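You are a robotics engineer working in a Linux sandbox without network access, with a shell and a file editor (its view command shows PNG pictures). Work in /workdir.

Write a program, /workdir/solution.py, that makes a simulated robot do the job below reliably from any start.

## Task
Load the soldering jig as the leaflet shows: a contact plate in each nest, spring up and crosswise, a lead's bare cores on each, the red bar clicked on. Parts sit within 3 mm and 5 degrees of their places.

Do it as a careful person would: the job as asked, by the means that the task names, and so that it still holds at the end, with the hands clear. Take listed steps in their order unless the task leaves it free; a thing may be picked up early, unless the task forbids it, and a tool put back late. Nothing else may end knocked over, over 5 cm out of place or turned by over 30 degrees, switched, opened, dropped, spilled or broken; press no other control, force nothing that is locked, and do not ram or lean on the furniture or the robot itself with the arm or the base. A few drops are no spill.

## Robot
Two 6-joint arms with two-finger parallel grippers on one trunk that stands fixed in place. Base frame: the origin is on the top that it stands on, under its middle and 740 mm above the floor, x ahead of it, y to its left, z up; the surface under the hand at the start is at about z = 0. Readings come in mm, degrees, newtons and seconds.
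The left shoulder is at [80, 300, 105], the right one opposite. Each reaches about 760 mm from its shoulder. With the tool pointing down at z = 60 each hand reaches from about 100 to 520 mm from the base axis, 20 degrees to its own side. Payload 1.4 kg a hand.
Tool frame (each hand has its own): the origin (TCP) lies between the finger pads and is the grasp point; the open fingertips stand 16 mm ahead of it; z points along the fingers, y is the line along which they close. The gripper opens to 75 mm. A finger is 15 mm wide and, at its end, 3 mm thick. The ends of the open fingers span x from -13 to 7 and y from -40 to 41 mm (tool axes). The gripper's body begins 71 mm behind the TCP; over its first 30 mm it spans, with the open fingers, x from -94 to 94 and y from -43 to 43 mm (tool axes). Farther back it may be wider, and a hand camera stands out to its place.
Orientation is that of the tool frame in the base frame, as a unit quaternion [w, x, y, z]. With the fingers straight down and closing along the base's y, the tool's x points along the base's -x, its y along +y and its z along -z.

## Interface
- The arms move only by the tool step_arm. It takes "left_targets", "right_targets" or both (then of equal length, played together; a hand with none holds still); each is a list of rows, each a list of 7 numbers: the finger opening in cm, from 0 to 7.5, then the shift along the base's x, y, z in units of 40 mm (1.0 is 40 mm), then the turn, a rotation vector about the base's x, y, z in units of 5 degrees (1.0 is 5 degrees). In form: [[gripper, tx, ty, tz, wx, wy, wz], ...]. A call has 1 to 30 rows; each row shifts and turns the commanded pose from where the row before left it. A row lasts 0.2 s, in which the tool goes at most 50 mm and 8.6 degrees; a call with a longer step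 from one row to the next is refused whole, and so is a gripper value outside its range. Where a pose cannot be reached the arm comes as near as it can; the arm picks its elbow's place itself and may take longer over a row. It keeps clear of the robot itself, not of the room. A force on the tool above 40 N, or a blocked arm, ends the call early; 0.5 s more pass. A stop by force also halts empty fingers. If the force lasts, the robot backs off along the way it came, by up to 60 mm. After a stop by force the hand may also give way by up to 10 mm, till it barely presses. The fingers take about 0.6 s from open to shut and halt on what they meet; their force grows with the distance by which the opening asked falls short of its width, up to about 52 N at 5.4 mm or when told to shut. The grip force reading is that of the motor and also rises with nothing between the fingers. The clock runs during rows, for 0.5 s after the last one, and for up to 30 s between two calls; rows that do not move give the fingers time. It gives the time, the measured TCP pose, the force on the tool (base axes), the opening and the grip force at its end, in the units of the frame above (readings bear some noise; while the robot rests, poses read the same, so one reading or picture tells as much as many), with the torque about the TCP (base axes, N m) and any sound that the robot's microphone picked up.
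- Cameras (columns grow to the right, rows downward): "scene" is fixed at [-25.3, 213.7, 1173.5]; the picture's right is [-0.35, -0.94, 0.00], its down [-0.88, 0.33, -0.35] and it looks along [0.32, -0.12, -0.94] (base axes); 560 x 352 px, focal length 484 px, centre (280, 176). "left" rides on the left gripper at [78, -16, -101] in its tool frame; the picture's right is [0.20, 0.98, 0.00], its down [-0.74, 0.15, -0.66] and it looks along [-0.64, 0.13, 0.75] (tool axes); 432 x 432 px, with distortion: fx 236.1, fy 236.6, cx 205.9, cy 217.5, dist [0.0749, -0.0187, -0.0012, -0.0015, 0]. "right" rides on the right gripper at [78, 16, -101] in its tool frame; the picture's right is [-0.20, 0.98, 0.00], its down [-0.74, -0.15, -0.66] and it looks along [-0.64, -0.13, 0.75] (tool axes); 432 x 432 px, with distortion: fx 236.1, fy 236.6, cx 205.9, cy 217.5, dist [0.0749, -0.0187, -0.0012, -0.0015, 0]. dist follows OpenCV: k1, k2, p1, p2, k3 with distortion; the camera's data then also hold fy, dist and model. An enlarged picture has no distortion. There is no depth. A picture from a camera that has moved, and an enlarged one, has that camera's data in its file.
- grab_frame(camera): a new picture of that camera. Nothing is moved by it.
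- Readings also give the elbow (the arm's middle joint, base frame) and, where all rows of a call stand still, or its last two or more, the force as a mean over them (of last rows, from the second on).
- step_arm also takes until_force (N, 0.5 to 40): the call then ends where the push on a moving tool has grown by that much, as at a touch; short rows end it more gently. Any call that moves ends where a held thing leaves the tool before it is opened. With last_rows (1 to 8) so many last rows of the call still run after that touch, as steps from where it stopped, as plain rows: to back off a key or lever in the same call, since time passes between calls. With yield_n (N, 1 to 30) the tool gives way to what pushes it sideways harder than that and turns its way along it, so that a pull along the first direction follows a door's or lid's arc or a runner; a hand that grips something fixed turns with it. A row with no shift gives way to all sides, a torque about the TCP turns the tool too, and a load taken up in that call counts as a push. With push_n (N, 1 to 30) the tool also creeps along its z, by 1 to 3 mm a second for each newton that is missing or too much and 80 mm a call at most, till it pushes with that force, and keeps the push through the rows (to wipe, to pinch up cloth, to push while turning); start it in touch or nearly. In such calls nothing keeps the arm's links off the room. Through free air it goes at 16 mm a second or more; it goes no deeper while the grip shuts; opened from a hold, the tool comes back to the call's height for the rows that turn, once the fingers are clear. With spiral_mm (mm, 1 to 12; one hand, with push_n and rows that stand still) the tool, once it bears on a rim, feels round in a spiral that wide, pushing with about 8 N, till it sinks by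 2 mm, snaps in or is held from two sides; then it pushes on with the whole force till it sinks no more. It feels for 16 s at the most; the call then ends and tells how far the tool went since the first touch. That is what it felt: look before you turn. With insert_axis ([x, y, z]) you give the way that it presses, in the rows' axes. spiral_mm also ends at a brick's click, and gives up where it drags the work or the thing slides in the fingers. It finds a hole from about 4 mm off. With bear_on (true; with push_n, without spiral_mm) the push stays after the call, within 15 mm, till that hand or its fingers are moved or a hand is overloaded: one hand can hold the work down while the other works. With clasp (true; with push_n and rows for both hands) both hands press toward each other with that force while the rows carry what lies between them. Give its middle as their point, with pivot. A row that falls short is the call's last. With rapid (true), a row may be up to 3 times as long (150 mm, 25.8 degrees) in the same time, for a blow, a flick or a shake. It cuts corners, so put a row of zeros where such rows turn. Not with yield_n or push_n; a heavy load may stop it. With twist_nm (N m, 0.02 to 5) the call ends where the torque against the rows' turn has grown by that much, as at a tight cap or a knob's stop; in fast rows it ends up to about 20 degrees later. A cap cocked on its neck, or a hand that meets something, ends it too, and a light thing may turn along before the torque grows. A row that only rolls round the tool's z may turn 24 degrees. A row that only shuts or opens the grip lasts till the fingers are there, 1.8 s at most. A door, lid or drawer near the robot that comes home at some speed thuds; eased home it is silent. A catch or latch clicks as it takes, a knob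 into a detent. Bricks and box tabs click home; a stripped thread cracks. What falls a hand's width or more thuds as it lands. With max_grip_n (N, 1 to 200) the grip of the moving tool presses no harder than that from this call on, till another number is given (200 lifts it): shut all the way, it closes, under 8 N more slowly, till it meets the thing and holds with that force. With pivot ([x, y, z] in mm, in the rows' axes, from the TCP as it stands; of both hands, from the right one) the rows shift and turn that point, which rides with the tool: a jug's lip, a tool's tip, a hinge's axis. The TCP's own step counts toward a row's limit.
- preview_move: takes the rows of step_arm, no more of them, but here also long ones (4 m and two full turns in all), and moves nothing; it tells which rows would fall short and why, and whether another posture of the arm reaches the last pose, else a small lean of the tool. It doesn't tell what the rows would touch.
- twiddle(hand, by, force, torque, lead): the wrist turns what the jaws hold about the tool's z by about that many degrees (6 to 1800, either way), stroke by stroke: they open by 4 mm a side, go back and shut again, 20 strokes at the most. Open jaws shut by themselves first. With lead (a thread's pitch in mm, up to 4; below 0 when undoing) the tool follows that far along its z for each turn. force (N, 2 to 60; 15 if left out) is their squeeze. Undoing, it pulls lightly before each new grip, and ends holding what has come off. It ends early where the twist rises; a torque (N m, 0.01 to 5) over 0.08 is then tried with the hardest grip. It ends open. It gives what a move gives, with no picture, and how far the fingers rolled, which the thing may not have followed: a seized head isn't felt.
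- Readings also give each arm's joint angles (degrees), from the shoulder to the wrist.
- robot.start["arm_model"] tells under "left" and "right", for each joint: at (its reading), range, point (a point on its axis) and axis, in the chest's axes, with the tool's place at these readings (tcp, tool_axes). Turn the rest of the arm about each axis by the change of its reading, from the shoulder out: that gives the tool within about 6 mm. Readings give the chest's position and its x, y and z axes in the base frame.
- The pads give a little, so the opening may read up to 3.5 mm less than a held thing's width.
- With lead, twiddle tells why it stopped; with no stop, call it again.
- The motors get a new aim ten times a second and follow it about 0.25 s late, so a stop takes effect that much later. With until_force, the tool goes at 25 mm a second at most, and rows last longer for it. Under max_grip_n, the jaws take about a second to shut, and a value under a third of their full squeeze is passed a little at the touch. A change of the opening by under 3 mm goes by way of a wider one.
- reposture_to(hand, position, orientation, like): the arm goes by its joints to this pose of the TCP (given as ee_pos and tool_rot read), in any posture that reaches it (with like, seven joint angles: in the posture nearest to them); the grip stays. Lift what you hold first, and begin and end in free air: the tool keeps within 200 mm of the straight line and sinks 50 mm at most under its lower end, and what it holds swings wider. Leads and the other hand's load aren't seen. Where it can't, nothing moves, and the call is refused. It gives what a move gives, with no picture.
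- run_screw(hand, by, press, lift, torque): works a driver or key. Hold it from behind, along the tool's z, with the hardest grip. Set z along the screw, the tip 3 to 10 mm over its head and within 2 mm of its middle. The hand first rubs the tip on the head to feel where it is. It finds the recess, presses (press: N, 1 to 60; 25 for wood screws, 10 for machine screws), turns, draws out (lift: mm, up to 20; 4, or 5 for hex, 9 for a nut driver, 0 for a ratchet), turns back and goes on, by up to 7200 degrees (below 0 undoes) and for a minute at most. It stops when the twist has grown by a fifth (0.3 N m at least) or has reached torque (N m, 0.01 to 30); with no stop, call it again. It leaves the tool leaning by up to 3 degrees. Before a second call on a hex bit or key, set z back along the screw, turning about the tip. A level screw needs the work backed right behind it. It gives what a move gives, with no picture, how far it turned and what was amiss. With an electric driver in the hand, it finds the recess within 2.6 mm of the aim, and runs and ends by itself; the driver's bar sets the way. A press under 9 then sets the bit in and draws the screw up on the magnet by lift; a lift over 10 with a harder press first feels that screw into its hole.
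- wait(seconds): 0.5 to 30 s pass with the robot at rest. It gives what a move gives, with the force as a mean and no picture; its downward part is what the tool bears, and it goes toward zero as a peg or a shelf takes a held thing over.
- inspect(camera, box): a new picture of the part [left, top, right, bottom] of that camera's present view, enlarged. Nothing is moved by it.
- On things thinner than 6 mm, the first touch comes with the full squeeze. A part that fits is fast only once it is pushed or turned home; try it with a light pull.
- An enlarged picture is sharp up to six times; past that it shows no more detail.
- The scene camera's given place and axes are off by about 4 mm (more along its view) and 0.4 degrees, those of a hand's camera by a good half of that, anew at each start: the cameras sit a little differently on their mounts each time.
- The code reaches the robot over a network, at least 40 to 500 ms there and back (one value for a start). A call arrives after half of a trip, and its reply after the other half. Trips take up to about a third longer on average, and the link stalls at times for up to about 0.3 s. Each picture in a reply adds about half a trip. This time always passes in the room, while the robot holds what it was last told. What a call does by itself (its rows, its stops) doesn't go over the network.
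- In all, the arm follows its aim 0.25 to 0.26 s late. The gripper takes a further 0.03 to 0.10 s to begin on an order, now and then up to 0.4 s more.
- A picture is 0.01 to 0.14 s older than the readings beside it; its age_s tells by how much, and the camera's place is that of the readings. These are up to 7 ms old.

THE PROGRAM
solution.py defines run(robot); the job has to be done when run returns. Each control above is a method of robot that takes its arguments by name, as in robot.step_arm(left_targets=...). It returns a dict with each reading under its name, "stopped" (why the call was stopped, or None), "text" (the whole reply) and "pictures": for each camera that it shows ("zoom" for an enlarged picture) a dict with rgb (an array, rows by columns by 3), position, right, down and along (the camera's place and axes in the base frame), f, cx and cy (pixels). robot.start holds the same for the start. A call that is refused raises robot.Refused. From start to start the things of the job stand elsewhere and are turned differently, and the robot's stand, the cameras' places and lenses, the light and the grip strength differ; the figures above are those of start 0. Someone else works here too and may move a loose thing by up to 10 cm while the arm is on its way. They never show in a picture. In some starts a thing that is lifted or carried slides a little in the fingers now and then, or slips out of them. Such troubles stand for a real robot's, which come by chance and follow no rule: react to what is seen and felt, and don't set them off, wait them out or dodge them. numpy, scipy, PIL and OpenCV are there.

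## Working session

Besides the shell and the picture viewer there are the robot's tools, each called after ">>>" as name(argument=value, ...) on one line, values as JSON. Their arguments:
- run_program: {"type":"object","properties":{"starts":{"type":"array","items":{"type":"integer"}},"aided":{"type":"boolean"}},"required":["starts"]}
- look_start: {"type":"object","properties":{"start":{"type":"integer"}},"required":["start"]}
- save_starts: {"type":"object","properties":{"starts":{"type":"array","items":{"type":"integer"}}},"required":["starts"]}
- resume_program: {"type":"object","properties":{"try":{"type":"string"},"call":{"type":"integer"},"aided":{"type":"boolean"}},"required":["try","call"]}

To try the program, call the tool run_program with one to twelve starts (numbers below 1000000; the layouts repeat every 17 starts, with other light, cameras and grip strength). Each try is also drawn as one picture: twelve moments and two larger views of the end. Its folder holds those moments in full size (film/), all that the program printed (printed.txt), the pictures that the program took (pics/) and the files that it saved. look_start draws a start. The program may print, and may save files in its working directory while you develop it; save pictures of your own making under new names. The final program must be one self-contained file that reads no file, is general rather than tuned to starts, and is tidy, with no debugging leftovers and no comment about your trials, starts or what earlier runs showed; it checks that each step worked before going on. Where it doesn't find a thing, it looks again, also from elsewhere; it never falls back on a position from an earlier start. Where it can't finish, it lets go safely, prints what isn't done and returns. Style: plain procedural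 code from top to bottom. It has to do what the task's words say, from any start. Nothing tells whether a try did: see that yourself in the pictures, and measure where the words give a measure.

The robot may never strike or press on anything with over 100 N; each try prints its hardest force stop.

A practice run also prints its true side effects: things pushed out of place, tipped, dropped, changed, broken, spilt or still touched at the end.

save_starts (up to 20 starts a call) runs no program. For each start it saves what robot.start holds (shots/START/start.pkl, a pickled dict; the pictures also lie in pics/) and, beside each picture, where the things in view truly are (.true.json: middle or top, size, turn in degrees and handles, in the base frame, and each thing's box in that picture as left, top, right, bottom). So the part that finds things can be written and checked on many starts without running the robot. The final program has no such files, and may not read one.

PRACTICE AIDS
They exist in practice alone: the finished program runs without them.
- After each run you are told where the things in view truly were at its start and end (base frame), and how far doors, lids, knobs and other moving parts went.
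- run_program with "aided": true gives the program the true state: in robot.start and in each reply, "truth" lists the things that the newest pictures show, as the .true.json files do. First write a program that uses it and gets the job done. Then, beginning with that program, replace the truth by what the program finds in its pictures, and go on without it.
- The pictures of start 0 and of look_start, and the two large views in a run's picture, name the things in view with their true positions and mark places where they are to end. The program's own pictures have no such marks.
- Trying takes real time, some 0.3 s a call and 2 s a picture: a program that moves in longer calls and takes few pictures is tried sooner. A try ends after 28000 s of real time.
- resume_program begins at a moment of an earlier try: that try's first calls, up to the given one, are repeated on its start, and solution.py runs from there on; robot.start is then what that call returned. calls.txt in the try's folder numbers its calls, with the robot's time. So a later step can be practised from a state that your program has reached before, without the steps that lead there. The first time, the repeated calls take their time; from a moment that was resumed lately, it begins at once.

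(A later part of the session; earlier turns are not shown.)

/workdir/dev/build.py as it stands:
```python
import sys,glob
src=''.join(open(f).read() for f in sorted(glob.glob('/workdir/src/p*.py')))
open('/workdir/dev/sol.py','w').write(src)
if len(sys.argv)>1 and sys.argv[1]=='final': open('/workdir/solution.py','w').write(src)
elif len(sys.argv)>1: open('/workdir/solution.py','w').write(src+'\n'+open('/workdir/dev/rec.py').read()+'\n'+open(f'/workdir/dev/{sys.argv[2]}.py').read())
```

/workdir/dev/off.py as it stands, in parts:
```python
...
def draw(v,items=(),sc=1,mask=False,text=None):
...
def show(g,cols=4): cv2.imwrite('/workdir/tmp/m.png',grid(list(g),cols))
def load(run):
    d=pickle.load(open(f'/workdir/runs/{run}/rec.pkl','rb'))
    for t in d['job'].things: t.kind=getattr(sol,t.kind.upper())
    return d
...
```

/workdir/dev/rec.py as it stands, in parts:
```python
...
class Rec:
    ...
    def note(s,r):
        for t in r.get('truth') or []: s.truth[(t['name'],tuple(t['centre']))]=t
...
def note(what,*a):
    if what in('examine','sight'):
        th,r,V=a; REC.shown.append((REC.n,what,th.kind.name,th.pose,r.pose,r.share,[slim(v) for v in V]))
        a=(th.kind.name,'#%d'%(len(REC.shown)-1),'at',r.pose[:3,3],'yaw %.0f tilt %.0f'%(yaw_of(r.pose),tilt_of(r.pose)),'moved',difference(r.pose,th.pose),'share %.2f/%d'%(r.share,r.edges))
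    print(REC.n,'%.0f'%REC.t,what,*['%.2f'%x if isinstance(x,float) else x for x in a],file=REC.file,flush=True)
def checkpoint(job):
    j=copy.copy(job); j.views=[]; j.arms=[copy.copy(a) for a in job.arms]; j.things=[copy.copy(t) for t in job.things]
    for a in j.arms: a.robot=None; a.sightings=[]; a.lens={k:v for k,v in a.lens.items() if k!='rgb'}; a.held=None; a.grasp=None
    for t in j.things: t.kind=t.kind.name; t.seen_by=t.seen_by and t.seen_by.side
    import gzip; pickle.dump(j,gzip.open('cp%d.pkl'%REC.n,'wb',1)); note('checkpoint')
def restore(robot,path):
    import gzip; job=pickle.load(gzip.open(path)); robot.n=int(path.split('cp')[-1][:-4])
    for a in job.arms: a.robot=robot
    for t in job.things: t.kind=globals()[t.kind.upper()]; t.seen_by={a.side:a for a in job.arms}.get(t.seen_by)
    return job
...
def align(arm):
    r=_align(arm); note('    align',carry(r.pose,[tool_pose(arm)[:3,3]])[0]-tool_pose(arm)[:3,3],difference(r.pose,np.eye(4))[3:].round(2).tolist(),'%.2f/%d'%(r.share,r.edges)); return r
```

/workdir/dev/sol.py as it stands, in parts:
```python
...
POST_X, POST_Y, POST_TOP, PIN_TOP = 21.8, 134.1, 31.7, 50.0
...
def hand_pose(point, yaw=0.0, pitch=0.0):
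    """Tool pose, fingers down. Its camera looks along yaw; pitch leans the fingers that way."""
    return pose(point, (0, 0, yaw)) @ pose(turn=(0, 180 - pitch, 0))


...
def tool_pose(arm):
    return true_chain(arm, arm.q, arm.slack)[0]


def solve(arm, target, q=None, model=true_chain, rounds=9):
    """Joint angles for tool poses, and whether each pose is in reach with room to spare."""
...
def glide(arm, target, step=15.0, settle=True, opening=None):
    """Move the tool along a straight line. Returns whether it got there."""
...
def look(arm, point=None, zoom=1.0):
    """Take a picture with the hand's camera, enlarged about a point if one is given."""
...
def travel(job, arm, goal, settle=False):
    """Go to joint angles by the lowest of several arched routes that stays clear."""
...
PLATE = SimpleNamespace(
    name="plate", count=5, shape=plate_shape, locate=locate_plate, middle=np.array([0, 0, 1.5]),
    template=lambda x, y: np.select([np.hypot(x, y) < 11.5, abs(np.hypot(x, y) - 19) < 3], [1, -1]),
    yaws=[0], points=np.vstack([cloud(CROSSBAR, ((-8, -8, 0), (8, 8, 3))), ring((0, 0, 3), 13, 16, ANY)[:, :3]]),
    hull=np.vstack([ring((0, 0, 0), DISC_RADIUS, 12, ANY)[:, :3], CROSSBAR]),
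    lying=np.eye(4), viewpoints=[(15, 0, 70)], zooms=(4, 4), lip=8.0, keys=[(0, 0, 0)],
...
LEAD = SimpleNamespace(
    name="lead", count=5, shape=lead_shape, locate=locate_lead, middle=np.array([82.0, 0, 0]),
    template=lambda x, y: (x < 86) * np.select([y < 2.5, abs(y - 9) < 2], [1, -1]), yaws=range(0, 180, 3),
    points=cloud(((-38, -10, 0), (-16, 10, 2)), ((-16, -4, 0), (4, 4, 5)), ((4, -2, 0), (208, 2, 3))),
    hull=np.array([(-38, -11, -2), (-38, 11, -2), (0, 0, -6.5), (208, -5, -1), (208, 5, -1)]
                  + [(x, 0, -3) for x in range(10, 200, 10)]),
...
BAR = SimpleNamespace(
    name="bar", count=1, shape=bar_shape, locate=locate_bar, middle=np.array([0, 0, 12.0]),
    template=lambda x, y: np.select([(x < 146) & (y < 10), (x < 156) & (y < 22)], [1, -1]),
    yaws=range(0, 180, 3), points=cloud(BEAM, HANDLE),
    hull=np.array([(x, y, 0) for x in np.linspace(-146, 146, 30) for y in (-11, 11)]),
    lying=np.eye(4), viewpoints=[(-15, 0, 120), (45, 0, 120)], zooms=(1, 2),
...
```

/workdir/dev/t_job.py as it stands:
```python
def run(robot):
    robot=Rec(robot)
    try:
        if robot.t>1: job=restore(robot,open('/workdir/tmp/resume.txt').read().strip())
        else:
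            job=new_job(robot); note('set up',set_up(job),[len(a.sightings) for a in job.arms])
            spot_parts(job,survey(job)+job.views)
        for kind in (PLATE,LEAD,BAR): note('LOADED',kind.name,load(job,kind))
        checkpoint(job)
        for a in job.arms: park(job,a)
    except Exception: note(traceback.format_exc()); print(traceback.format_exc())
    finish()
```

View /workdir/runs/018_start12/film.png

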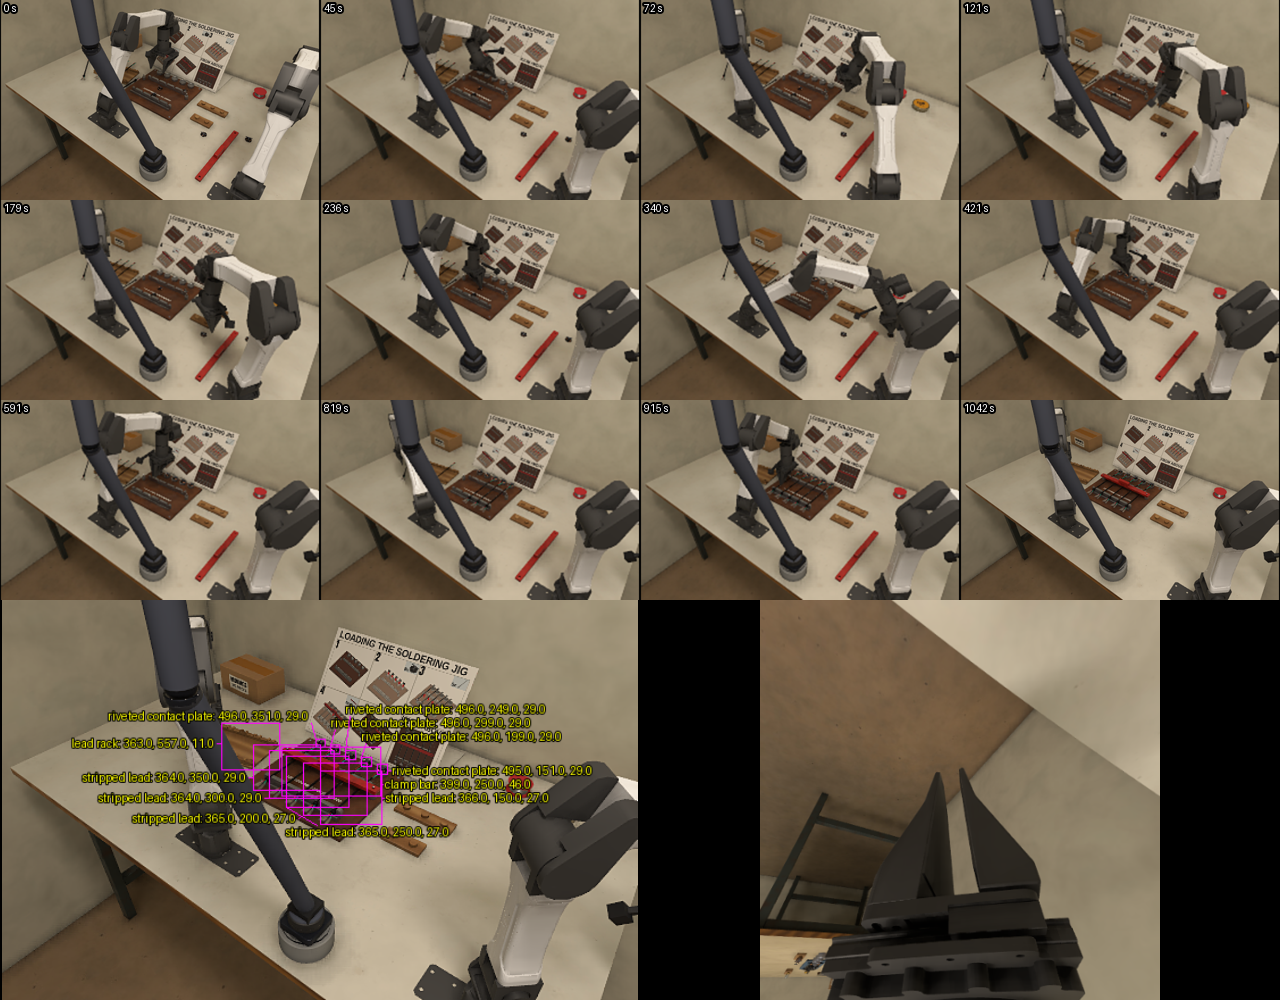

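```bash
cd /workdir
grep -v checkpoint runs/018_start12/log.txt | cut -c1-170 | head -90
```

```text
64 121 set up False [7, 1]
128 205 spotted b[ -86 -416   12]0.43 l[-82 176   4]0.96 l[-78 488   4]0.96 l[-14 260  20]0.83 l[-16 308  20]0.81 l[-18 356  20]0.80 p[10 14 12]0.56 p[  -6 -476    4]0.55
131 225 examine plate #0 at [ 7.9 14.9 12.2] yaw 176 tilt 0 moved [ -2.1   0.9   1.7   0.2   0.2 175.9] share 0.60/122
131 225 plan plate left 2 1.03 [118.3   0.   22. ] [ -3.   -0.5  21.8   0.    0.  -90. ]
133 231 sight plate #1 at [ 7.  14.9 12.1] yaw 176 tilt 1 moved [-0.8 -0.  -0.1  0.1  0.4  0.1] share 0.59/125
134 234 at grasp [ 0.3  0.3 -1.4] [-0.2  0.3  0.1]
136 237 lifted 0.70 [ 0.1  0.7 -0.3]
137 237 sight plate #2 at [ 7.  15.1 42.3] yaw 176 tilt 0 moved [-0.1  0.5 -0.1 -0.3  0.   0.2] share 0.71/62
139 240     align [ 1.2 -0.5 -0.7] [0.09, 0.04, 0.14] 0.66/257
140 240 sight plate #3 at [119.1   2.2  62.1] yaw 180 tilt 1 moved [ 0.  -0.1  0.1 -0.1  0.  -0. ] share 0.61/63
142 244     align [-1.1 -0.3  0.1] [-0.08, 0.12, -0.13] 0.65/197
142 244 hover 1.51 7.79
144 247     align [ 0.2  1.  -0.4] [0.01, 0.03, 0.18] 0.65/205
144 247 hover 0.40 9.84
146 251     align [ 0.1 -0.1  0.4] [-0.09, 0.02, -0.04] 0.63/190
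147 251 sight plate #4 at [118.8   0.7  24. ] yaw 180 tilt 0 moved [ 0.  -0.1  0.2  0.   0.1 -0.1] share 0.65/65
147 251 down 0.81 1.95 [ 1.1 -0.8  0.5] [ 0.5  0.7  2.   0.2 -0.1 -0.1]
150 255     align [ 0.8 -0.7  0.6] [0.16, -0.13, 0.04] 0.65/226
151 255 sight plate #5 at [118.7  -0.6  23.5] yaw 180 tilt 1 moved [-0.1 -1.2 -0.5  0.6  0.2 -0.1] share 0.57/125
151 255 left [ 0.4 -0.6  1.5  0.9  0.1 -0.1]
153 259 examine plate #6 at [-53.4   7.   11.9] yaw -145 tilt 1 moved [  -1.4    1.     1.4    0.3    1.2 -144.7] share 0.68/113
153 259 plan plate left 3 1.04 [118.3 100.   22. ] [-3.   0.5 21.8  0.   0.  90. ]
155 266 sight plate #7 at [-54.3   6.5  12.3] yaw -145 tilt 0 moved [-0.9 -0.5  0.4 -0.8  0.2 -0.1] share 0.63/119
156 270 at grasp [ 1.4 -1.2  0.1] [ 0.1 -0.5 -0.3]
158 273 lifted 0.50 [ 0.   0.2 -0.4]
159 273 sight plate #8 at [-53.4   5.2  42.9] yaw -145 tilt 0 moved [ 0.1 -0.3  0.2 -0.   0.3 -0.4] share 0.71/60
161 276     align [ 0.4  0.  -0.7] [-0.17, 0.0, 0.0] 0.62/216
162 276 sight plate #9 at [119.1  96.1  63.4] yaw -180 tilt 0 moved [ 0.  -0.   0.  -0.2  0.2 -0. ] share 0.63/58
164 280     align [-0.8  0.1 -0.1] [0.02, -0.01, 0.02] 0.62/134
164 280 hover 2.32 7.89
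166 284     align [-0.3 -0.3  0. ] [0.2, -0.02, 0.04] 0.64/134
166 284 hover 1.02 8.79
168 287     align [-0.2  0.4  0.3] [0.12, 0.02, 0.05] 0.64/134
168 287 hover 1.28 6.71
170 290     align [ 0.4 -0.5  0.1] [0.05, 0.0, -0.09] 0.63/135
170 290 hover 1.55 6.78
172 294     align [0.7 0.1 0. ] [0.0, -0.04, 0.03] 0.65/136
172 294 hover 0.97 8.26
174 297     align [ 0.3 -0.4  0.9] [-0.03, -0.01, -0.11] 0.64/131
174 297 hover 1.10 7.29
176 300     align [-1.6  0.7 -0.6] [0.03, 0.12, 0.05] 0.65/120
177 300 sight plate #10 at [118.4  99.8  22.3] yaw 180 tilt 0 moved [-0.   0.2  0.2 -0.   0.1 -0.1] share 0.44/58
178 300 sight plate #11 at [118.5  98.7  20.8] yaw 180 tilt 1 moved [ 0.1 -1.  -1.3 -0.5  0.2 -0.4] share 0.46/59
178 300 down 1.36 -1.20 [-0.7 -0.2 -0.2] [ 0.2 -1.3 -1.2 -0.7  0.3 -0.4]
181 305     align [ 1.2 -0.6  0.5] [0.03, -0.12, -0.05] 0.67/167
182 305 sight plate #12 at [118.4  99.2  20.9] yaw -180 tilt 1 moved [-0.2  0.5  0.1 -0.2 -0.2  0.8] share 0.49/116
182 305 left [ 0.1 -0.8 -1.1 -0.8  0.1  0.3]
185 314 examine plate #13 at [  -4.8 -470.2   -1. ] yaw -167 tilt 1 moved [   1.2    5.8   -3.5   -0.3   -1.8 -167.2] share 0.61/123
185 314 plan plate left 0 7.04 [ 118.3 -100.    22. ] [ -3.   -6.5  22.3  27.4 -27.4  86.9]
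188 329 examine plate #14 at [ -33.1 -471.     0.7] yaw -168 tilt 0 moved [-28.3  -0.8   1.6   1.    0.1  -0.4] share 0.56/122
190 333 sight plate #15 at [ -32.2 -471.     1.5] yaw -167 tilt 1 moved [ 0.9  0.   0.8 -0.7 -0.1  0.2] share 0.60/125
191 337 at grasp [-0.6  0.2 -1.4] [-0.7  3.  -1.3]
193 340 lifted 0.60 [-1.2  2.  -0.5]
194 340 sight plate #16 at [ -31.  -473.    29.2] yaw -167 tilt 1 moved [ 0.4 -1.3  0.3  1.1  0.8 -0. ] share 0.52/80
196 344     align [-0.2  0.3 -1. ] [-0.4, 0.16, 0.07] 0.59/127
197 344 sight plate #17 at [ 115.5 -102.1   59.2] yaw -180 tilt 1 moved [ 0.  -0.4 -0.2 -0.2  0.   0.2] share 0.60/80
199 348     align [-0.4 -1.2  0.5] [-0.16, 0.03, -0.08] 0.56/136
199 348 hover 1.72 8.62
201 352     align [ 0.2 -0.3  0.1] [-0.05, -0.05, -0.08] 0.57/136
201 352 hover 2.11 7.15
203 355     align [0.5 0.3 0.7] [-0.05, -0.05, -0.0] 0.57/133
203 355 hover 0.76 7.33
205 358     align [ 0.5  0.5 -0.3] [-0.06, -0.04, 0.06] 0.58/134
205 358 hover 1.08 9.31
207 362     align [-0.6 -0.4 -0.4] [0.11, -0.01, -0.05] 0.59/134
207 362 hover 1.06 9.12
209 365     align [-0.9 -0.5 -0. ] [-0.1, 0.11, -0.08] 0.58/134
209 365 hover 0.73 8.02
211 369     align [-0.1  0.6 -0.3] [0.07, 0.07, 0.05] 0.57/134
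212 369 sight plate #18 at [ 118.  -101.    22.9] yaw 180 tilt 1 moved [-0.   0.2 -0.1 -0.7 -0.4  0. ] share 0.39/81
213 369 sight plate #19 at [ 118.  -100.9   23. ] yaw 180 tilt 1 moved [-0.1  0.3 -0.  -0.7 -0.4 -0. ] share 0.40/81
216 373     align [ 1.2 -0.4  0.1] [-0.01, -0.27, 0.01] 0.66/135
217 373 sight plate #20 at [ 117.9 -100.3   22.5] yaw -180 tilt 1 moved [-0.2  0.9 -0.5  1.   0.1  0.1] share 0.46/125
217 373 left [-0.4 -0.3  0.5  0.7 -0.2  0.1]
219 378 examine plate #21 at [-119.9 -311.3    1.6] yaw -6 tilt 1 moved [-15.9   2.7  -0.9   0.2   0.7  -5.6] share 0.55/113
219 378 plan plate left 1 1.32 [118.3  50.   22. ] [ -3.   -0.5  21.8   0.    0.  -90. ]
221 385 sight plate #22 at [-120.6 -313.1    1.8] yaw -5 tilt 1 moved [-0.8 -1.7  0.2 -0.8 -0.6  0.2] share 0.67/126
222 389 at grasp [ 1.  -0.9 -0.1] [ 0.1  1.7 -0.9]
224 391 lifted 0.80 [ 0.8 -0.5 -1.7]
225 391 sight plate #23 at [-120.3 -313.9   29.4] yaw -6 tilt 1 moved [ 0.2  0.2  0.2  0.3 -0.3 -0.3] share 0.65/62
227 399     align [ 0.8 -0.5 -1.4] [0.23, 0.2, -0.04] 0.70/218
228 399 sight plate #24 at [118.3  48.6  60.9] yaw 180 tilt 1 moved [-0.  -0.1  0.  -0.2 -0.2  0.3] share 0.64/62
230 403     align [-0.6 -0.5  0.5] [-0.06, 0.09, -0.0] 0.66/174
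230 403 hover 1.28 6.72
232 407     align [ 0.6 -0.4  0.2] [-0.07, -0.15, 0.09] 0.66/175
232 407 hover 0.22 9.99
234 410     align [-0.5  0.2 -0.3] [-0.05, 0.08, -0.05] 0.69/164
235 410 sight plate #25 at [118.9  49.6  24.5] yaw -180 tilt 1 moved [ 0.1 -0.4  0.4  0.2 -0.   0.1] share 0.67/62
235 410 down 0.73 2.49 [ 1.7 -0.2  1.8] [ 0.6 -0.4  2.5  0.5 -0.3  0.1]
237 414     align [0.8 0.4 0.3] [0.02, -0.06, 0.04] 0.66/173
```

```bash
cd /workdir; grep -v -e checkpoint -e align -e hover runs/018_start12/log.txt | cut -c1-150 | awk '$1>330' | sed 's/  */ /g'
```

```text
337 576 sight plate #34 at [118.5 -49.9 22.3] yaw -180 tilt 0 moved [ 0. -0.2 0.3 0.2 0.2 0.1] share 0.49/62
337 576 down 0.22 0.30 [0.3 0.1 1.4] [0.2 0.1 0.3 0.1 0.3 0.1]
341 580 sight plate #35 at [118.5 -50.2 22.6] yaw 180 tilt 1 moved [-0. -0.3 0.3 1.3 0. -0.3] share 0.54/124
341 580 left [ 0.2 -0.2 0.6 1.5 0.3 -0.1]
341 580 LOADED plate True
345 587 examine lead #36 at [-96.5 85.2 26.8] yaw -90 tilt 1 moved [ -4.5 161.2 -1.2 -0.1 0.8 -179.8] share 0.27/308
349 593 examine lead #37 at [-96.1 94.6 26.1] yaw -90 tilt 1 moved [ -4.1 170.6 -1.9 -0. 0.9 -179.8] share 0.25/308
353 600 examine lead #38 at [ -3. 171.3 6.5] yaw 177 tilt 1 moved [-4.9 -0.4 2.5 0.6 -0.4 -0.1] share 0.63/308
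353 600 plan lead left None 10.40 [-187.2 -0.3 6.5] [109.4 0. 12.1 -15.7 0. 179.3]
355 612 sight lead #39 at [ -2.7 169.9 6.3] yaw 177 tilt 1 moved [ 0.3 -1.5 -0.2 -0.1 0.1 -0.2] share 0.72/59
356 616 at grasp [ 0.2 1.1 -1.1] [ 0.2 -0.2 0.5]
358 618 lifted 4.90 [-0.2 0.7 -1.6]
359 618 sight lead #40 at [ -0.6 172.6 37.4] yaw 177 tilt 2 moved [ 0.2 0.4 0.4 -0. -0.1 0.2] share 0.63/36
361 623 sight lead #41 at [-186.2 -0.4 41.3] yaw 85 tilt 2 moved [ 0.2 0.1 -0. 0. 0. 0. ] share 0.75/36
365 630 sight lead #42 at [-187.1 1.4 7. ] yaw 84 tilt 1 moved [ 0.7 -0.1 -0.9 0.4 0.3 -0.3] share 0.64/58
365 630 left [ 0.1 1.6 0.5 0.4 0.3 -0.3]
365 630 plan lead left 0 0.90 [ -93.8 -100. 29.2] [58.5 0. 11.5 0. 0. 0. ]
366 636 ! None ["left hand out of reach, approached as far as the arm can: row 14 (row 14: the arm would meet the robot's body; short by 3.0 mm and
370 639 examine lead #43 at [-187.4 3.9 8.5] yaw 84 tilt 2 moved [-0.3 2.5 1.6 -1.2 -0.8 -0.3] share 0.63/308
370 639 plan lead left 0 0.90 [ -93.8 -100. 29.2] [58.5 0. 11.5 0. 0. 0. ]
372 646 sight lead #44 at [-187.2 3.6 8. ] yaw 84 tilt 2 moved [ 0.1 -0.2 -0.6 -0.1 -0.3 0.3] share 0.62/92
373 650 at grasp [-0.4 -0.2 -1.8] [0.5 0.1 0.2]
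374 653 at grasp [ 0.2 0.6 -0.9] [ 0.2 0.1 -0.3]
376 655 lifted 4.90 [ 0. 0.3 -1.3]
377 655 sight lead #45 at [-187.1 3.9 36.3] yaw 85 tilt 2 moved [ 0.1 0.7 -0.1 0.4 -0. 0. ] share 0.60/66
380 660 sight lead #46 at [ -93. -101.5 66.4] yaw 1 tilt 1 moved [-0.1 -0. -0.8 0.1 -0.6 0.2] share 0.53/66
393 682 sight lead #47 at [ -93.2 -100.3 30.3] yaw 0 tilt 0 moved [-0. 0. -0.4 0.1 -0.2 -0.1] share 0.58/66
393 682 down 0.64 1.78 [-0.8 0.5 0.2] [ 0.6 -0.3 1.1 0.1 -0.3 0.1]
397 686 sight lead #48 at [ -93.4 -100.3 29. ] yaw -0 tilt 0 moved [-0.2 -0.1 -1.4 0.1 -0. -0.2] share 0.47/86
397 686 left [ 0.4 -0.3 -0.2 0.3 -0.3 -0.1]
401 692 examine lead #49 at [-100.7 345.2 21. ] yaw 8 tilt 1 moved [ 4.3 4. 1. 0.6 0.1 -1.2] share 0.67/308
401 692 plan lead left 0 2.12 [-93.8 -50. 29.2] [ 56.4 0. 12.3 0. -10. 0. ]
403 698 sight lead #50 at [-100. 342.3 20.2] yaw 8 tilt 1 moved [ 0.7 -2.9 -0.9 0. -0. -0. ] share 0.63/80
404 702 at grasp [ 0.5 0.8 -2.4] [1. 0.8 0.2]
405 705 at grasp [ 0.9 -0. -1.7] [ 0.1 -0.4 -0.3]
406 708 at grasp [-0.2 0.5 -2.4] [-1.4 -0.9 0. ]
408 710 lifted 5.10 [ 0.2 0.2 -1.7]
409 710 sight lead #51 at [-98.9 344.4 48.9] yaw 8 tilt 1 moved [ 0.4 0.4 0.2 0. 0.3 -0. ] share 0.71/68
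412 715 sight lead #52 at [-94.1 -47.7 72.7] yaw 0 tilt 1 moved [-0.1 -0. 0. -0. 0.2 0.2] share 0.58/68
423 734 sight lead #53 at [-93.2 -50.4 31. ] yaw -0 tilt 0 moved [ 0.1 -0.1 -0. -0.1 0. -0.1] share 0.57/68
423 734 down 0.80 1.75 [-0.1 -0.1 -1.7] [ 0.6 -0.4 1.8 -0.1 0. -0. ]
427 737 sight lead #54 at [-94.7 -50.1 29.6] yaw -0 tilt 0 moved [-1.5 0.3 -1.4 -0.1 0.3 -0.2] share 0.47/89
427 737 left [-0.9 -0.1 0.4 -0.3 0.4 -0.2]
431 744 examine lead #55 at [-93.6 297.1 23.6] yaw 8 tilt 3 moved [-0.6 1.9 3.6 2.8 0.9 -1. ] share 0.62/308
431 744 plan lead left 0 0.92 [-93.8 0. 29.2] [58.5 0. 11.5 0. 0. 0. ]
433 751 sight lead #56 at [-94.8 295.6 22.7] yaw 8 tilt 3 moved [-1.2 -1.5 -0.9 0.3 -0. -0.3] share 0.57/80
434 755 at grasp [-1. 1.8 -5.4] [-0.4 0.1 0.9]
435 758 at grasp [-1. 1.9 -3.1] [-0.8 -1. 0. ]
436 761 at grasp [-0.7 0.5 -1.8] [0.4 1.3 0.4]
438 763 lifted 5.10 [ 0.2 0.2 -1. ]
439 763 sight lead #57 at [-94.8 295.8 52.6] yaw 8 tilt 3 moved [ 0.2 0. -0.6 0.2 -0.5 -0. ] share 0.67/68
442 767 sight lead #58 at [-94.5 1.8 71.2] yaw 1 tilt 1 moved [ 0.1 0. -0.4 0. -0.3 0.1] share 0.61/68
457 792 sight lead #59 at [-94. 0. 30.5] yaw 0 tilt 0 moved [ 0. -0. -0.3 -0. 0.1 -0. ] share 0.57/68
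457 792 down 0.29 1.29 [-2.2 0.1 -0.3] [-0.2 0. 1.3 -0.1 0.1 0.1]
461 796 sight lead #60 at [-94.4 -0. 28.9] yaw 0 tilt 0 moved [-0.4 -0. -1.6 -0. -0.1 -0.1] share 0.49/86
461 796 left [-0.6 -0. -0.3 -0.1 -0.1 0. ]
465 804 examine lead #61 at [-149.2 423.4 9. ] yaw 43 tilt 3 moved [9.8 8.3 5. 1.4 2.6 0.6] share 0.64/308
465 804 plan lead left 0 17.07 [-93.8 50. 29.2] [ 56.4 0. 12.3 0. -10. 0. ]
467 819 sight lead #62 at [-147.7 422.5 8.4] yaw 42 tilt 3 moved [ 1.5 -0.9 -0.6 0.3 0.3 -0.1] share 0.54/85
468 823 at grasp [-1.7 -0.7 -5.2] [ 0.5 -0.3 0.4]
469 826 at grasp [-1.5 -0.8 -4.1] [0.7 0.1 0.3]
470 829 at grasp [-1.1 -0.9 -3.1] [0. 0.5 0.3]
472 831 lifted 5.10 [ 0.5 1.9 -1.4]
473 831 sight lead #63 at [-146.8 421.6 32.5] yaw 43 tilt 3 moved [-0.7 -0.3 -0.7 0.1 -0.1 -0.1] share 0.69/66
476 836 sight lead #64 at [-91.6 49.2 71.1] yaw 1 tilt 1 moved [-0. -0.1 -0.2 -0. 0. 0.2] share 0.58/67
489 858 sight lead #65 at [-94.1 49.8 29.8] yaw 0 tilt 0 moved [ 0. -0.1 -0. -0. 0.2 0. ] share 0.57/68
489 858 down 0.56 0.59 [-0.5 0.2 0.3] [-0.3 -0.2 0.6 -0.1 0.1 0.3]
493 861 sight lead #66 at [-94.3 49.8 29.5] yaw 0 tilt 1 moved [-0.2 0.1 -0.3 -0.3 1.1 -0.1] share 0.51/87
493 861 left [-0.5 -0.2 0.3 -0.4 1.3 0.2]
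497 868 examine lead #67 at [-87. 250.3 23.3] yaw 8 tilt 4 moved [ 6. 3.2 3.3 3.7 0.5 -1.2] share 0.64/308
497 868 plan lead left 0 0.86 [-93.8 100. 29.2] [58.5 0. 11.5 0. 0. 0. ]
499 874 sight lead #68 at [-88.2 248.7 22.5] yaw 8 tilt 4 moved [-1.2 -1.7 -0.8 -0.1 -0.1 -0.1] share 0.58/83
500 878 at grasp [-1. 0.4 -3.1] [ 0.3 0.1 -0.1]
501 881 at grasp [ 0.9 -0.2 -2.2] [-0.2 -1.1 -1.1]
502 884 at grasp [-0.3 0.2 -2.1] [1. 0.3 0.7]
504 886 lifted 5.00 [ 0.7 0.5 -1.4]
505 886 sight lead #69 at [-85.9 249.3 53.2] yaw 8 tilt 4 moved [-0.1 0. -0.5 0.1 -0.5 -0.1] share 0.70/68
508 890 sight lead #70 at [-93.3 101.2 70.1] yaw 0 tilt 1 moved [ 0. -0.1 -0.3 0. -0.2 0. ] share 0.63/68
523 914 sight lead #71 at [-94.7 99.9 30.3] yaw 0 tilt 0 moved [ 0. 0. -0.2 -0. 0.2 0. ] share 0.52/68
523 914 down 1.02 1.09 [ 0. -0.1 -0.8] [-0.9 -0.1 1.1 -0.1 0.1 0.2]
527 918 sight lead #72 at [-94.6 99.9 29.3] yaw 0 tilt 1 moved [ 0.1 -0. -1. 0. 0.4 -0.1] share 0.59/86
527 918 left [-0.8 -0.1 0.1 -0.1 0.5 0.2]
527 918 LOADED lead True
532 929 examine bar #73 at [-147.7 -415.4 1.1] yaw -3 tilt 0 moved [-5.7 -1.4 1.1 -0.3 -0.4 -2.6] share 0.45/409
532 929 plan bar left 0 1.77 [21.8 0. 31.7] [ -2.6 0. 29.1 -15.7 0. 179.3]
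537 944 examine bar #74 at [-174. -410.3 0.1] yaw -2 tilt 0 moved [-26.3 5.1 -1. 0.4 0.4 0.1] share 0.60/388
539 948 sight bar #75 at [-174.8 -407.6 0.6] yaw -3 tilt 3 moved [-0.8 2.7 0.5 3.1 -0.2 -0.3] share 0.56/105
540 952 at grasp [ 3.7 -1.9 -3. ] [ 0.7 0.3 -0.5]
541 955 at grasp [ 1.7 -1.1 -2. ] [ 0. -3.1 -0.3]
542 958 at grasp [ 2.3 0.7 -4.4] [ 0.4 -0.5 0.3]
544 960 lifted 15.60 [-0.6 5.1 -1.3]
545 960 sight bar #76 at [-173.5 -408. 28.1] yaw -3 tilt 4 moved [ 2.2 -0.2 0.7 0.5 -0.1 -0.2] share 0.51/58
549 971 sight bar #77 at [19.6 0.6 70.2] yaw -89 tilt 1 moved [-0.5 -0.3 1.1 -0.2 -0.6 0.6] share 0.51/57
564 996 sight bar #78 at [22. 0.1 34.2] yaw -90 tilt 0 moved [ 0. -0.1 0.1 -0.3 0.1 0.1] share 0.51/57
564 996 down 0.49 2.88 [-1.6 0.2 0.6] [ 0.2 0.1 2.5 -0.2 0. 0.1]
573 1012 sight bar #79 at [22. -0.2 34.3] yaw -90 tilt 0 moved [ 0.1 -0. 0. -0.1 0.1 -0. ] share 0.51/57
573 1012 down 0.57 3.29 [-0.1 0. 0.2] [ 0.2 -0.2 2.6 -0.3 -0.1 0.1]
586 1034 sight bar #80 at [22. 0.1 34.1] yaw -90 tilt 1 moved [ 0. 0. -0.1 -0.2 -0. -0. ] share 0.49/57
586 1034 down 0.55 3.39 [-2.2 0.3 -1.1] [ 0.2 0.1 2.4 -0.4 -0.3 0.1]
590 1038 sight bar #81 at [21.6 0. 31.9] yaw -90 tilt 2 moved [-0.4 -0.1 -2.1 -0.1 -1.3 0.1] share 0.52/123
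590 1038 left [-0.2 0. 0.2 -0.6 -1.6 0.2]
590 1038 LOADED bar True
```

```bash
cd /workdir; ls runs/018_start12 | head -40; du -sh runs/018*; head -5 runs/018_start12/calls.txt; tail -22 runs/018_start12/calls.txt | cut -c1-200; ls -la --time-style=full-iso runs/018_start12/log.txt runs/018_start5/log.txt
```

```text
calls.txt
cp131.pkl
cp153.pkl
cp185.pkl
cp219.pkl
cp314.pkl
cp353.pkl
cp365.pkl
cp370.pkl
cp401.pkl
cp431.pkl
cp465.pkl
cp497.pkl
cp532.pkl
cp590.pkl
film
film.png
log.txt
pics
printed.txt
shown.pkl
solution.py
views.pkl
81M	runs/018_start12
152M	runs/018_start5
1 1.3 s step_arm
2 1.6 s inspect
3 3.4 s step_arm
4 3.7 s inspect
5 6.5 s step_arm
570 1007.6 s inspect
571 1011.7 s step_arm
572 1012.0 s inspect
573 1012.6 s inspect
574 1015.9 s step_arm
575 1016.2 s inspect
576 1019.3 s step_arm
577 1019.6 s inspect
578 1022.7 s step_arm
579 1023.0 s inspect
580 1026.1 s step_arm
581 1026.4 s inspect
582 1029.5 s step_arm
583 1029.8 s inspect
584 1033.9 s step_arm
585 1034.2 s inspect
586 1034.7 s inspect
587 1036.3 s step_arm
588 1037.5 s step_arm
589 1037.8 s inspect
590 1038.3 s inspect
591 1041.4 s step_arm
-rw-r--r-- 1 agent agent 22549 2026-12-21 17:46:39.566020097 +0000 runs/018_start12/log.txt
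-rw-r--r-- 1 agent agent 29841 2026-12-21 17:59:11.926046026 +0000 runs/018_start5/log.txt
```

```bash
cd /workdir; grep -e '!' runs/018_start12/log.txt | cut -c1-400; grep -v -e checkpoint -e align -e hover runs/018_start5/log.txt | cut -c1-230 | sed 's/  */ /g' | awk '/LOADED plate/{f=1} f||/spotted|set up|left \[|!/' | cut -c1-220 | head -70
```

```text
366 636    ! None ["left hand out of reach, approached as far as the arm can: row 14 (row 14: the arm would meet the robot's body; short by 3.0 mm and 7.0 degrees)"]
58 99 set up True [7, 7]
122 169 spotted b[-132 -418 12]0.53 l[-100 500 4]0.94 l[-130 52 20]0.81 l[-34 232 20]0.80 l[-20 278 20]0.79 l[-14 374 20]0.77 l[-78 488 20]0.68 l[-92 30 28]0.48 p[-136 -198 4]0.81 p[ -6 -262 4]0.78 p[ 42 -2
145 217 left [-0.3 -0.3 0.7 0.5 0. -0.2]
172 261 left [ 0.1 0.1 1.3 -0.5 -0.2 -0.1]
202 306 left [-0.3 0.4 0.9 0.3 0.1 0.2]
234 358 left [ 3.6 -0.7 0.9 -4.6 -7.8 -2.8]
264 397 left [-0.1 -0.4 1.4 -0.6 -0.1 -0.1]
303 451 left [ 0.3 -0.1 0.3 0. 0.1 0.3]
303 451 LOADED plate True
307 456 examine lead #37 at [-114.7 127.7 19.6] yaw -101 tilt 2 moved [ 32.4 155.9 -0.4 0.2 2.4 -178.6] share 0.52/308
307 456 plan lead left 0 0.95 [ -93.8 -100. 29.2] [58.5 0. 11.5 0. 0. 0. ]
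309 463 sight lead #38 at [-115.7 126.6 19.3] yaw -101 tilt 2 moved [-1. -1.1 -0.3 -0.1 -0.4 0. ] share 0.45/86
313 467 examine lead #39 at [-115.9 126.3 22.6] yaw -100 tilt 3 moved [-1.2 -1.4 3. 1. -0.8 0.3] share 0.51/308
313 467 plan lead left 0 0.93 [ -93.8 -100. 29.2] [58.5 0. 11.5 0. 0. 0. ]
315 475 sight lead #40 at [-115.8 126.7 22.4] yaw -100 tilt 3 moved [ 0.1 0.4 -0.2 0. 0.2 -0.2] share 0.46/87
316 478 at grasp [-0. -1.2 -0.1] [ 0.4 0.2 -0.2]
318 480 lifted 5.10 [-0.6 0.2 -1.9]
319 480 sight lead #41 at [-118.3 126.6 50. ] yaw -101 tilt 3 moved [-0.1 -0.2 -0.2 0. -0. -0.2] share 0.44/66
320 480 sight lead #42 at [-117.7 126.1 45.3] yaw -101 tilt 0 moved [ 0.5 -0.8 -4.9 -2.5 0.4 -0.2] share 0.49/68
323 485 sight lead #43 at [-94.7 -97. 65. ] yaw -0 tilt 1 moved [ 0. -0.1 -0.2 0. -0.1 -0. ] share 0.58/68
328 491 sight lead #44 at [-93.9 -99.8 29.2] yaw 0 tilt 0 moved [-0. -0.1 -0.1 -0. 0.2 0.1] share 0.58/68
328 491 down 0.34 0.18 [-0.1 -0.5 -0.4] [-0.1 0.2 -0. -0.1 -0.1 0. ]
332 494 sight lead #45 at [ -94.4 -100.1 27.7] yaw 0 tilt 0 moved [-0.5 -0.3 -1.5 0.2 -0.3 0.1] share 0.43/87
332 494 left [-0.1 0.2 -0. -0.1 -0.1 0. ]
336 499 examine lead #46 at [ -92.7 -100.7 29.3] yaw 0 tilt 2 moved [ 1.2 -0.9 0.1 -0.2 1.6 0.3] share 0.44/308
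340 503 examine lead #47 at [ -92.4 -100.5 29.6] yaw 0 tilt 0 moved [ 1.5 -0.7 0.4 -0.2 -0.2 0.1] share 0.39/308
344 510 examine lead #48 at [-96.4 99.2 28.6] yaw -90 tilt 1 moved [ -4.4 151.2 0.6 -1. 0.1 179.8] share 0.26/308
348 515 examine lead #49 at [-96.7 102.6 27.9] yaw -89 tilt 1 moved [ -4.7 154.6 -0.1 0.3 1.1 -179.5] share 0.26/308
352 522 examine lead #50 at [-24.9 516.1 10.3] yaw -165 tilt 1 moved [ 154.3 37.3 6.3 0.9 0.4 -179.9] share 0.51/308
352 522 plan lead left None 22.52 [-191.1 -73.9 6.5] [113.6 -0. 12.3 15.7 -0. 179.3]
354 537 sight lead #51 at [-21.4 513.9 10. ] yaw -166 tilt 1 moved [ 3.5 -2.2 -0.4 -0.4 -0. -0.6] share 0.57/61
355 540 at grasp [ 0.5 -0.3 -1.7] [-1. -2.1 1.1]
356 543 at grasp [ 0.1 0.1 -1.4] [ 0.5 -0.6 1.5]
358 545 lifted 4.90 [0.8 1.2 0.1]
359 545 sight lead #52 at [-21.7 515.2 39.8] yaw -165 tilt 1 moved [ 0.2 0.1 0.5 0. -0.2 -0.1] share 0.75/36
361 550 sight lead #53 at [-190.1 -73.1 43.3] yaw 86 tilt 2 moved [-0.3 -0.1 0.4 -0.2 0. -0.1] share 0.74/36
365 555 sight lead #54 at [-189.1 -74.6 4. ] yaw 85 tilt 0 moved [ 1. -0.5 -4.3 1.3 0.2 0.1] share 0.66/65
365 555 left [ 2. -0.7 -2.5 1.2 0. 0.1]
365 555 plan lead left 0 1.35 [ -93.8 -100. 29.2] [58.5 0. 11.5 0. 0. 0. ]
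366 562 ! None ["left hand out of reach, approached as far as the arm can: row 11 (row 11: the arm would meet the robot's body; short by 6.0 mm and 8.0 degrees)"]
370 564 examine lead #55 at [-190.3 -71.1 9.8] yaw 85 tilt 2 moved [-1.2 3.5 5.8 -1.8 -0.4 -0.4] share 0.49/308
370 564 plan lead left 0 0.98 [ -93.8 -100. 29.2] [58.5 0. 11.5 0. 0. 0. ]
372 572 sight lead #56 at [-189.8 -70.8 9.2] yaw 85 tilt 2 moved [ 0.5 0.3 -0.6 -0. 0.1 0.1] share 0.55/89
373 576 at grasp [-0.3 -2.1 0.8] [ 1.4 -0.7 -0.4]
374 578 at grasp [-0.7 -2.2 -0.6] [0.3 0.6 1.2]
375 581 at grasp [-1.3 -0.7 0.8] [-0.5 -0.2 0.1]
377 583 lifted 5.00 [-0.1 -0.3 -1.8]
378 583 sight lead #57 at [-187.4 -69.9 37.2] yaw 85 tilt 1 moved [ 0.1 0.5 -0.4 0.5 -0. 0. ] share 0.58/67
381 587 sight lead #58 at [-91.3 -96.4 66.1] yaw 1 tilt 1 moved [ 0. 0.1 -0.3 0. -0. 0.2] share 0.31/67
382 587 sight lead #59 at [-91. -96. 63.5] yaw 1 tilt 1 moved [ 0.3 0.5 -2.9 0.1 -0.6 0.1] share 0.38/68
386 591 examine lead #60 at [-144.5 118.9 12.5] yaw -90 tilt 1 moved [ 45.3 189.8 3.3 -0.3 -3.1 -175.2] share 0.25/300
390 595 examine lead #61 at [-144.3 111.9 12. ] yaw -90 tilt 1 moved [ 45.5 182.7 2.7 0. -3.8 -175.4] share 0.22/300
453 662 spotted b[-130 -418 12]0.52 l[-12 374 20]0.83 l[-26 230 20]0.83 l[-22 278 20]0.81 l[ -12 -100 28]0.74 l[-92 -4 28]0.54 l[ -12 -136 28]0.52
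458 679 examine lead #62 at [ -93.3 -100.2 28.8] yaw 0 tilt 2 moved [ 0.7 -0.2 0.8 0.6 1.5 0.2] share 0.52/308
458 679 plan lead left 0 1.01 [ -93.8 -100. 29.2] [58.5 0. 11.5 0. 0. 0. ]
460 688 sight lead #63 at [ -94.5 -100.4 28.4] yaw 0 tilt 2 moved [-1.3 -0.2 -0.4 0. 0. -0.2] share 0.45/82
461 691 at grasp [-2.1 2.8 -0.8] [-0.1 0.5 0.2]
462 694 at grasp [-1.5 1.7 -0.4] [-0.2 0.8 0.8]
463 696 at grasp [-0.8 1.8 -0.7] [-1.2 -0.1 -0.1]
465 698 lifted 5.00 [-0.4 0.8 -1.4]
466 698 sight lead #64 at [-94. -99.7 55.4] yaw 0 tilt 1 moved [ 0.7 0.4 -0.6 0.1 -0.4 0. ] share 0.56/68
469 700 sight lead #65 at [-93.7 -98.7 62.1] yaw -0 tilt 1 moved [ 0.1 0. -0.6 0.1 -0.3 -0. ] share 0.54/68
484 721 sight lead #66 at [-94.5 -99.5 28.8] yaw 0 tilt 0 moved [ 0.1 -0. -0.5 -0. -0.2 0. ] share 0.55/68
484 721 down 0.93 -0.38 [-0.1 0.5 -0.3] [-0.7 0.5 -0.4 0.3 0.3 0.1]
488 724 sight lead #67 at [-94.5 -99.6 28.3] yaw 0 tilt 1 moved [-0.1 -0.1 -0.5 0.1 0.7 -0. ] share 0.53/90
488 724 left [-0.7 0.4 -0.9 0.4 1. 0.1]
492 727 examine lead #68 at [-96.2 97.9 29.6] yaw -90 tilt 0 moved [ -4.2 183.9 1.6 -0.3 -0.5 180. ] share 0.24/308
496 732 examine lead #69 at [-97.1 98.9 30.5] yaw -90 tilt 1 moved [ -5.1 184.9 2.5 0.2 1. -179.8] share 0.25/308
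500 737 examine lead #70 at [ 78. -110.1 49.3] yaw -163 tilt 10 moved [ 169.2 47.1 21.3 15.5 4.6 -177.2] share 0.37/308
504 742 examine lead #71 at [ -90.6 -162.2 16. ] yaw 17 tilt 11 moved [ 0.6 -5. -12. 2.5 -10.5 2.2] share 0.36/308
```

```bash
cd /workdir; cat >> dev/off.py <<'E'
def fat(v,arms=None):
    v=SimpleNamespace(**vars(v)); v.rgb=cv2.imdecode(v.rgb,1); v.free=cv2.imdecode(v.free,0); v.maps={}
    if arms: v.arm=arms[v.arm=='right']
    return v
KIND={'plate':PLATE,'lead':LEAD,'bar':BAR}
def shown(run): return pickle.load(open(f'/workdir/runs/{run}/shown.pkl','rb'))
def cp(run,n=None):
    import gzip
    f=f'/workdir/runs/{run}/cp{n}.pkl' if n else sorted(glob.glob(f'/workdir/runs/{run}/cp*.pkl'),key=lambda f:int(f.split('cp')[-1][:-4]))[0]
    job=pickle.load(gzip.open(f))
    for t in job.things: t.kind=KIND[t.kind]; t.seen_by={a.side:a for a in job.arms}.get(t.seen_by)
    return job
E
cat > dev/see.py <<'E'
# see.py scale cols run:idx,idx ... : draw recorded fits
import sys; sys.path.insert(0,'/workdir/dev')
from off import *
out=[]
for arg in sys.argv[3:]:
    run,idx=arg.split(':'); S=shown(run)
    for i in idx.split(','):
        n,what,k,T0,T,share,V=S[int(i)][:7]
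        for v in V: out.append(draw(fat(v),[(KIND[k].shape,T)],float(sys.argv[1]),mask=True,text=f'{run[-7:]} #{i} {share:.2f}'))
show(out,int(sys.argv[2]))
E
python3 dev/see.py 0.9 4 018_start5:38,41,45,58,46 018_start12:18,20,76,81,36
```

```text
(no output)
```

View /workdir/tmp/m.png

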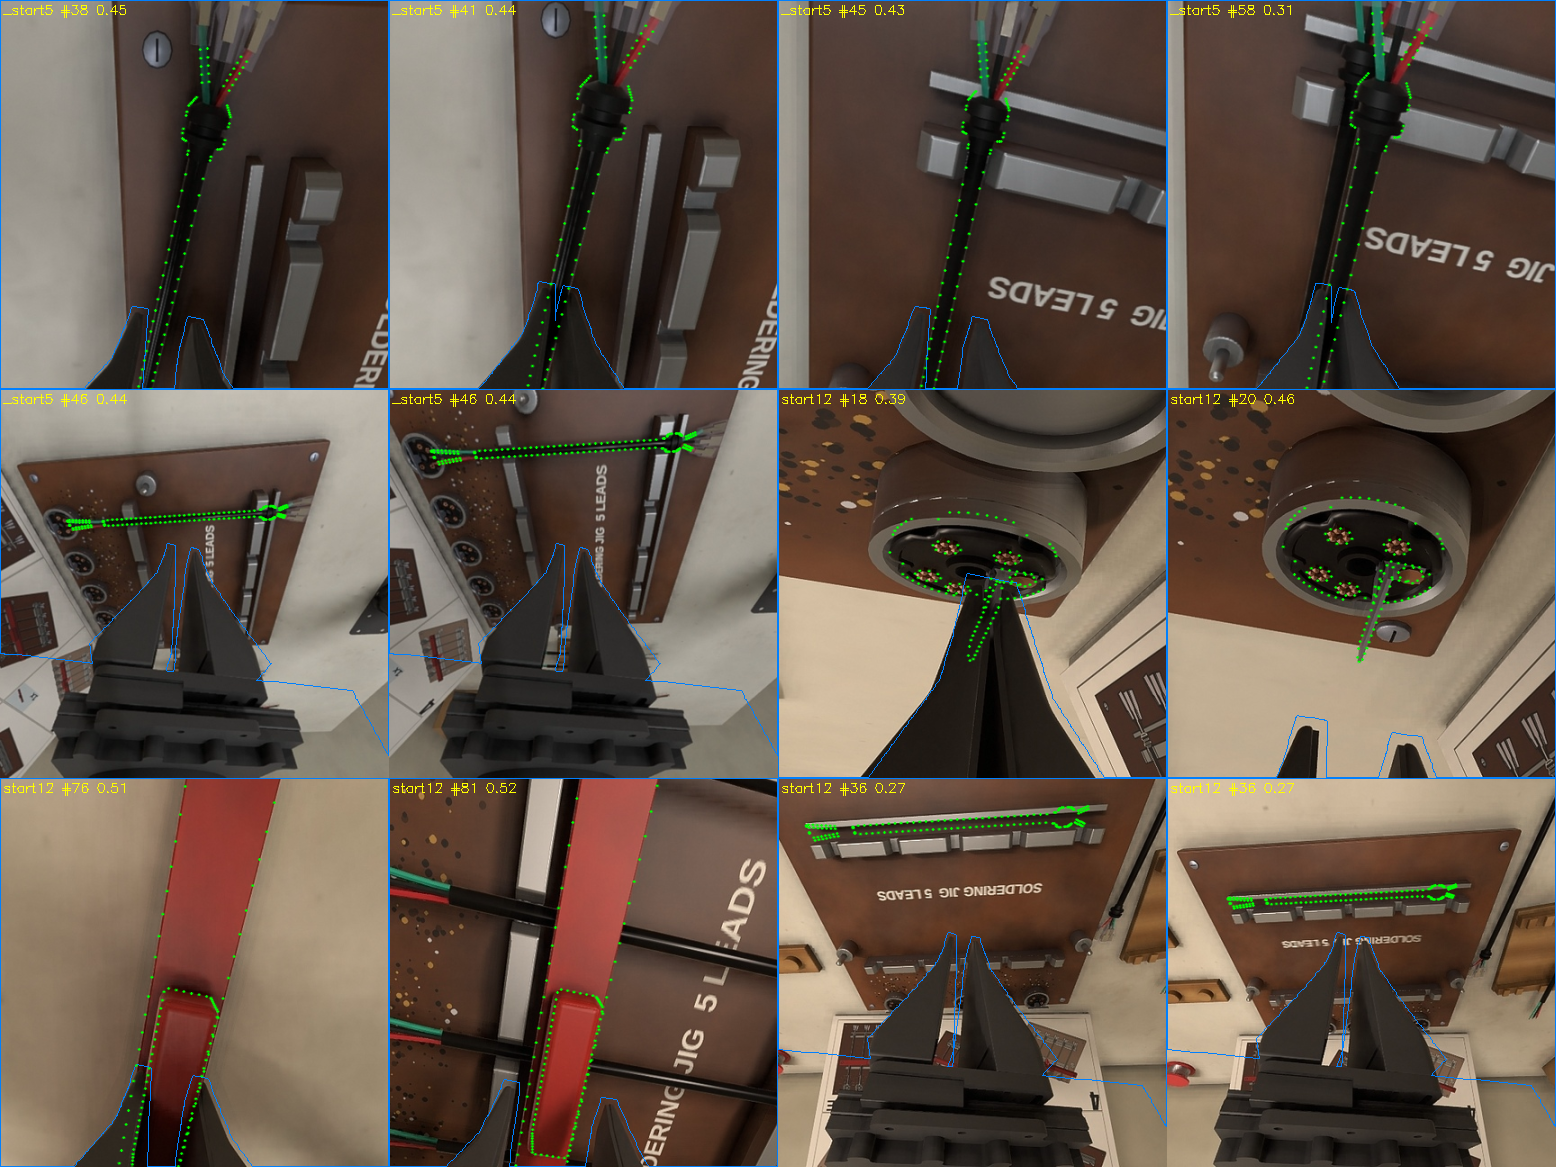

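```bash
cd /workdir; echo /workdir/runs/018_start12/cp590.pkl > tmp/resume.txt; cat > dev/t_bar.py <<'E'
def run(robot):
    robot=Rec(robot); job=restore(robot,open('/workdir/tmp/resume.txt').read().strip()); arm=job.arms[0]
    def side(tag):
        travel(job,arm,solve(arm,hand_pose((-40,80,70),20,35))[0]); align(arm)
        for i,(p,z) in enumerate((((POST_X,POST_Y,36),4),((POST_X,100,36),3),((POST_X,50,36),1))): cv2.imwrite(f'{tag}{i}.png',look(arm,p,z).rgb[:,:,::-1])
    side('a'); arm.opening=0
    travel(job,arm,solve(arm,hand_pose((POST_X,0,100),-90,0))[0],True); align(arm)
    for z in (77,75,73,71,69,67,64,61,58):
        glide(arm,hand_pose((POST_X,0,z),-90,0),settle=False)
        print(z,tool_pose(arm)[:3,3],arm.force,[k for k in robot.reply if not k.startswith(('left_','right_'))])
    print(robot.reply['text'])
    glide(arm,hand_pose((POST_X,0,110),-90,0),settle=False); side('b')
E
python3 dev/build.py dev t_bar
```

```text
(no output)
```

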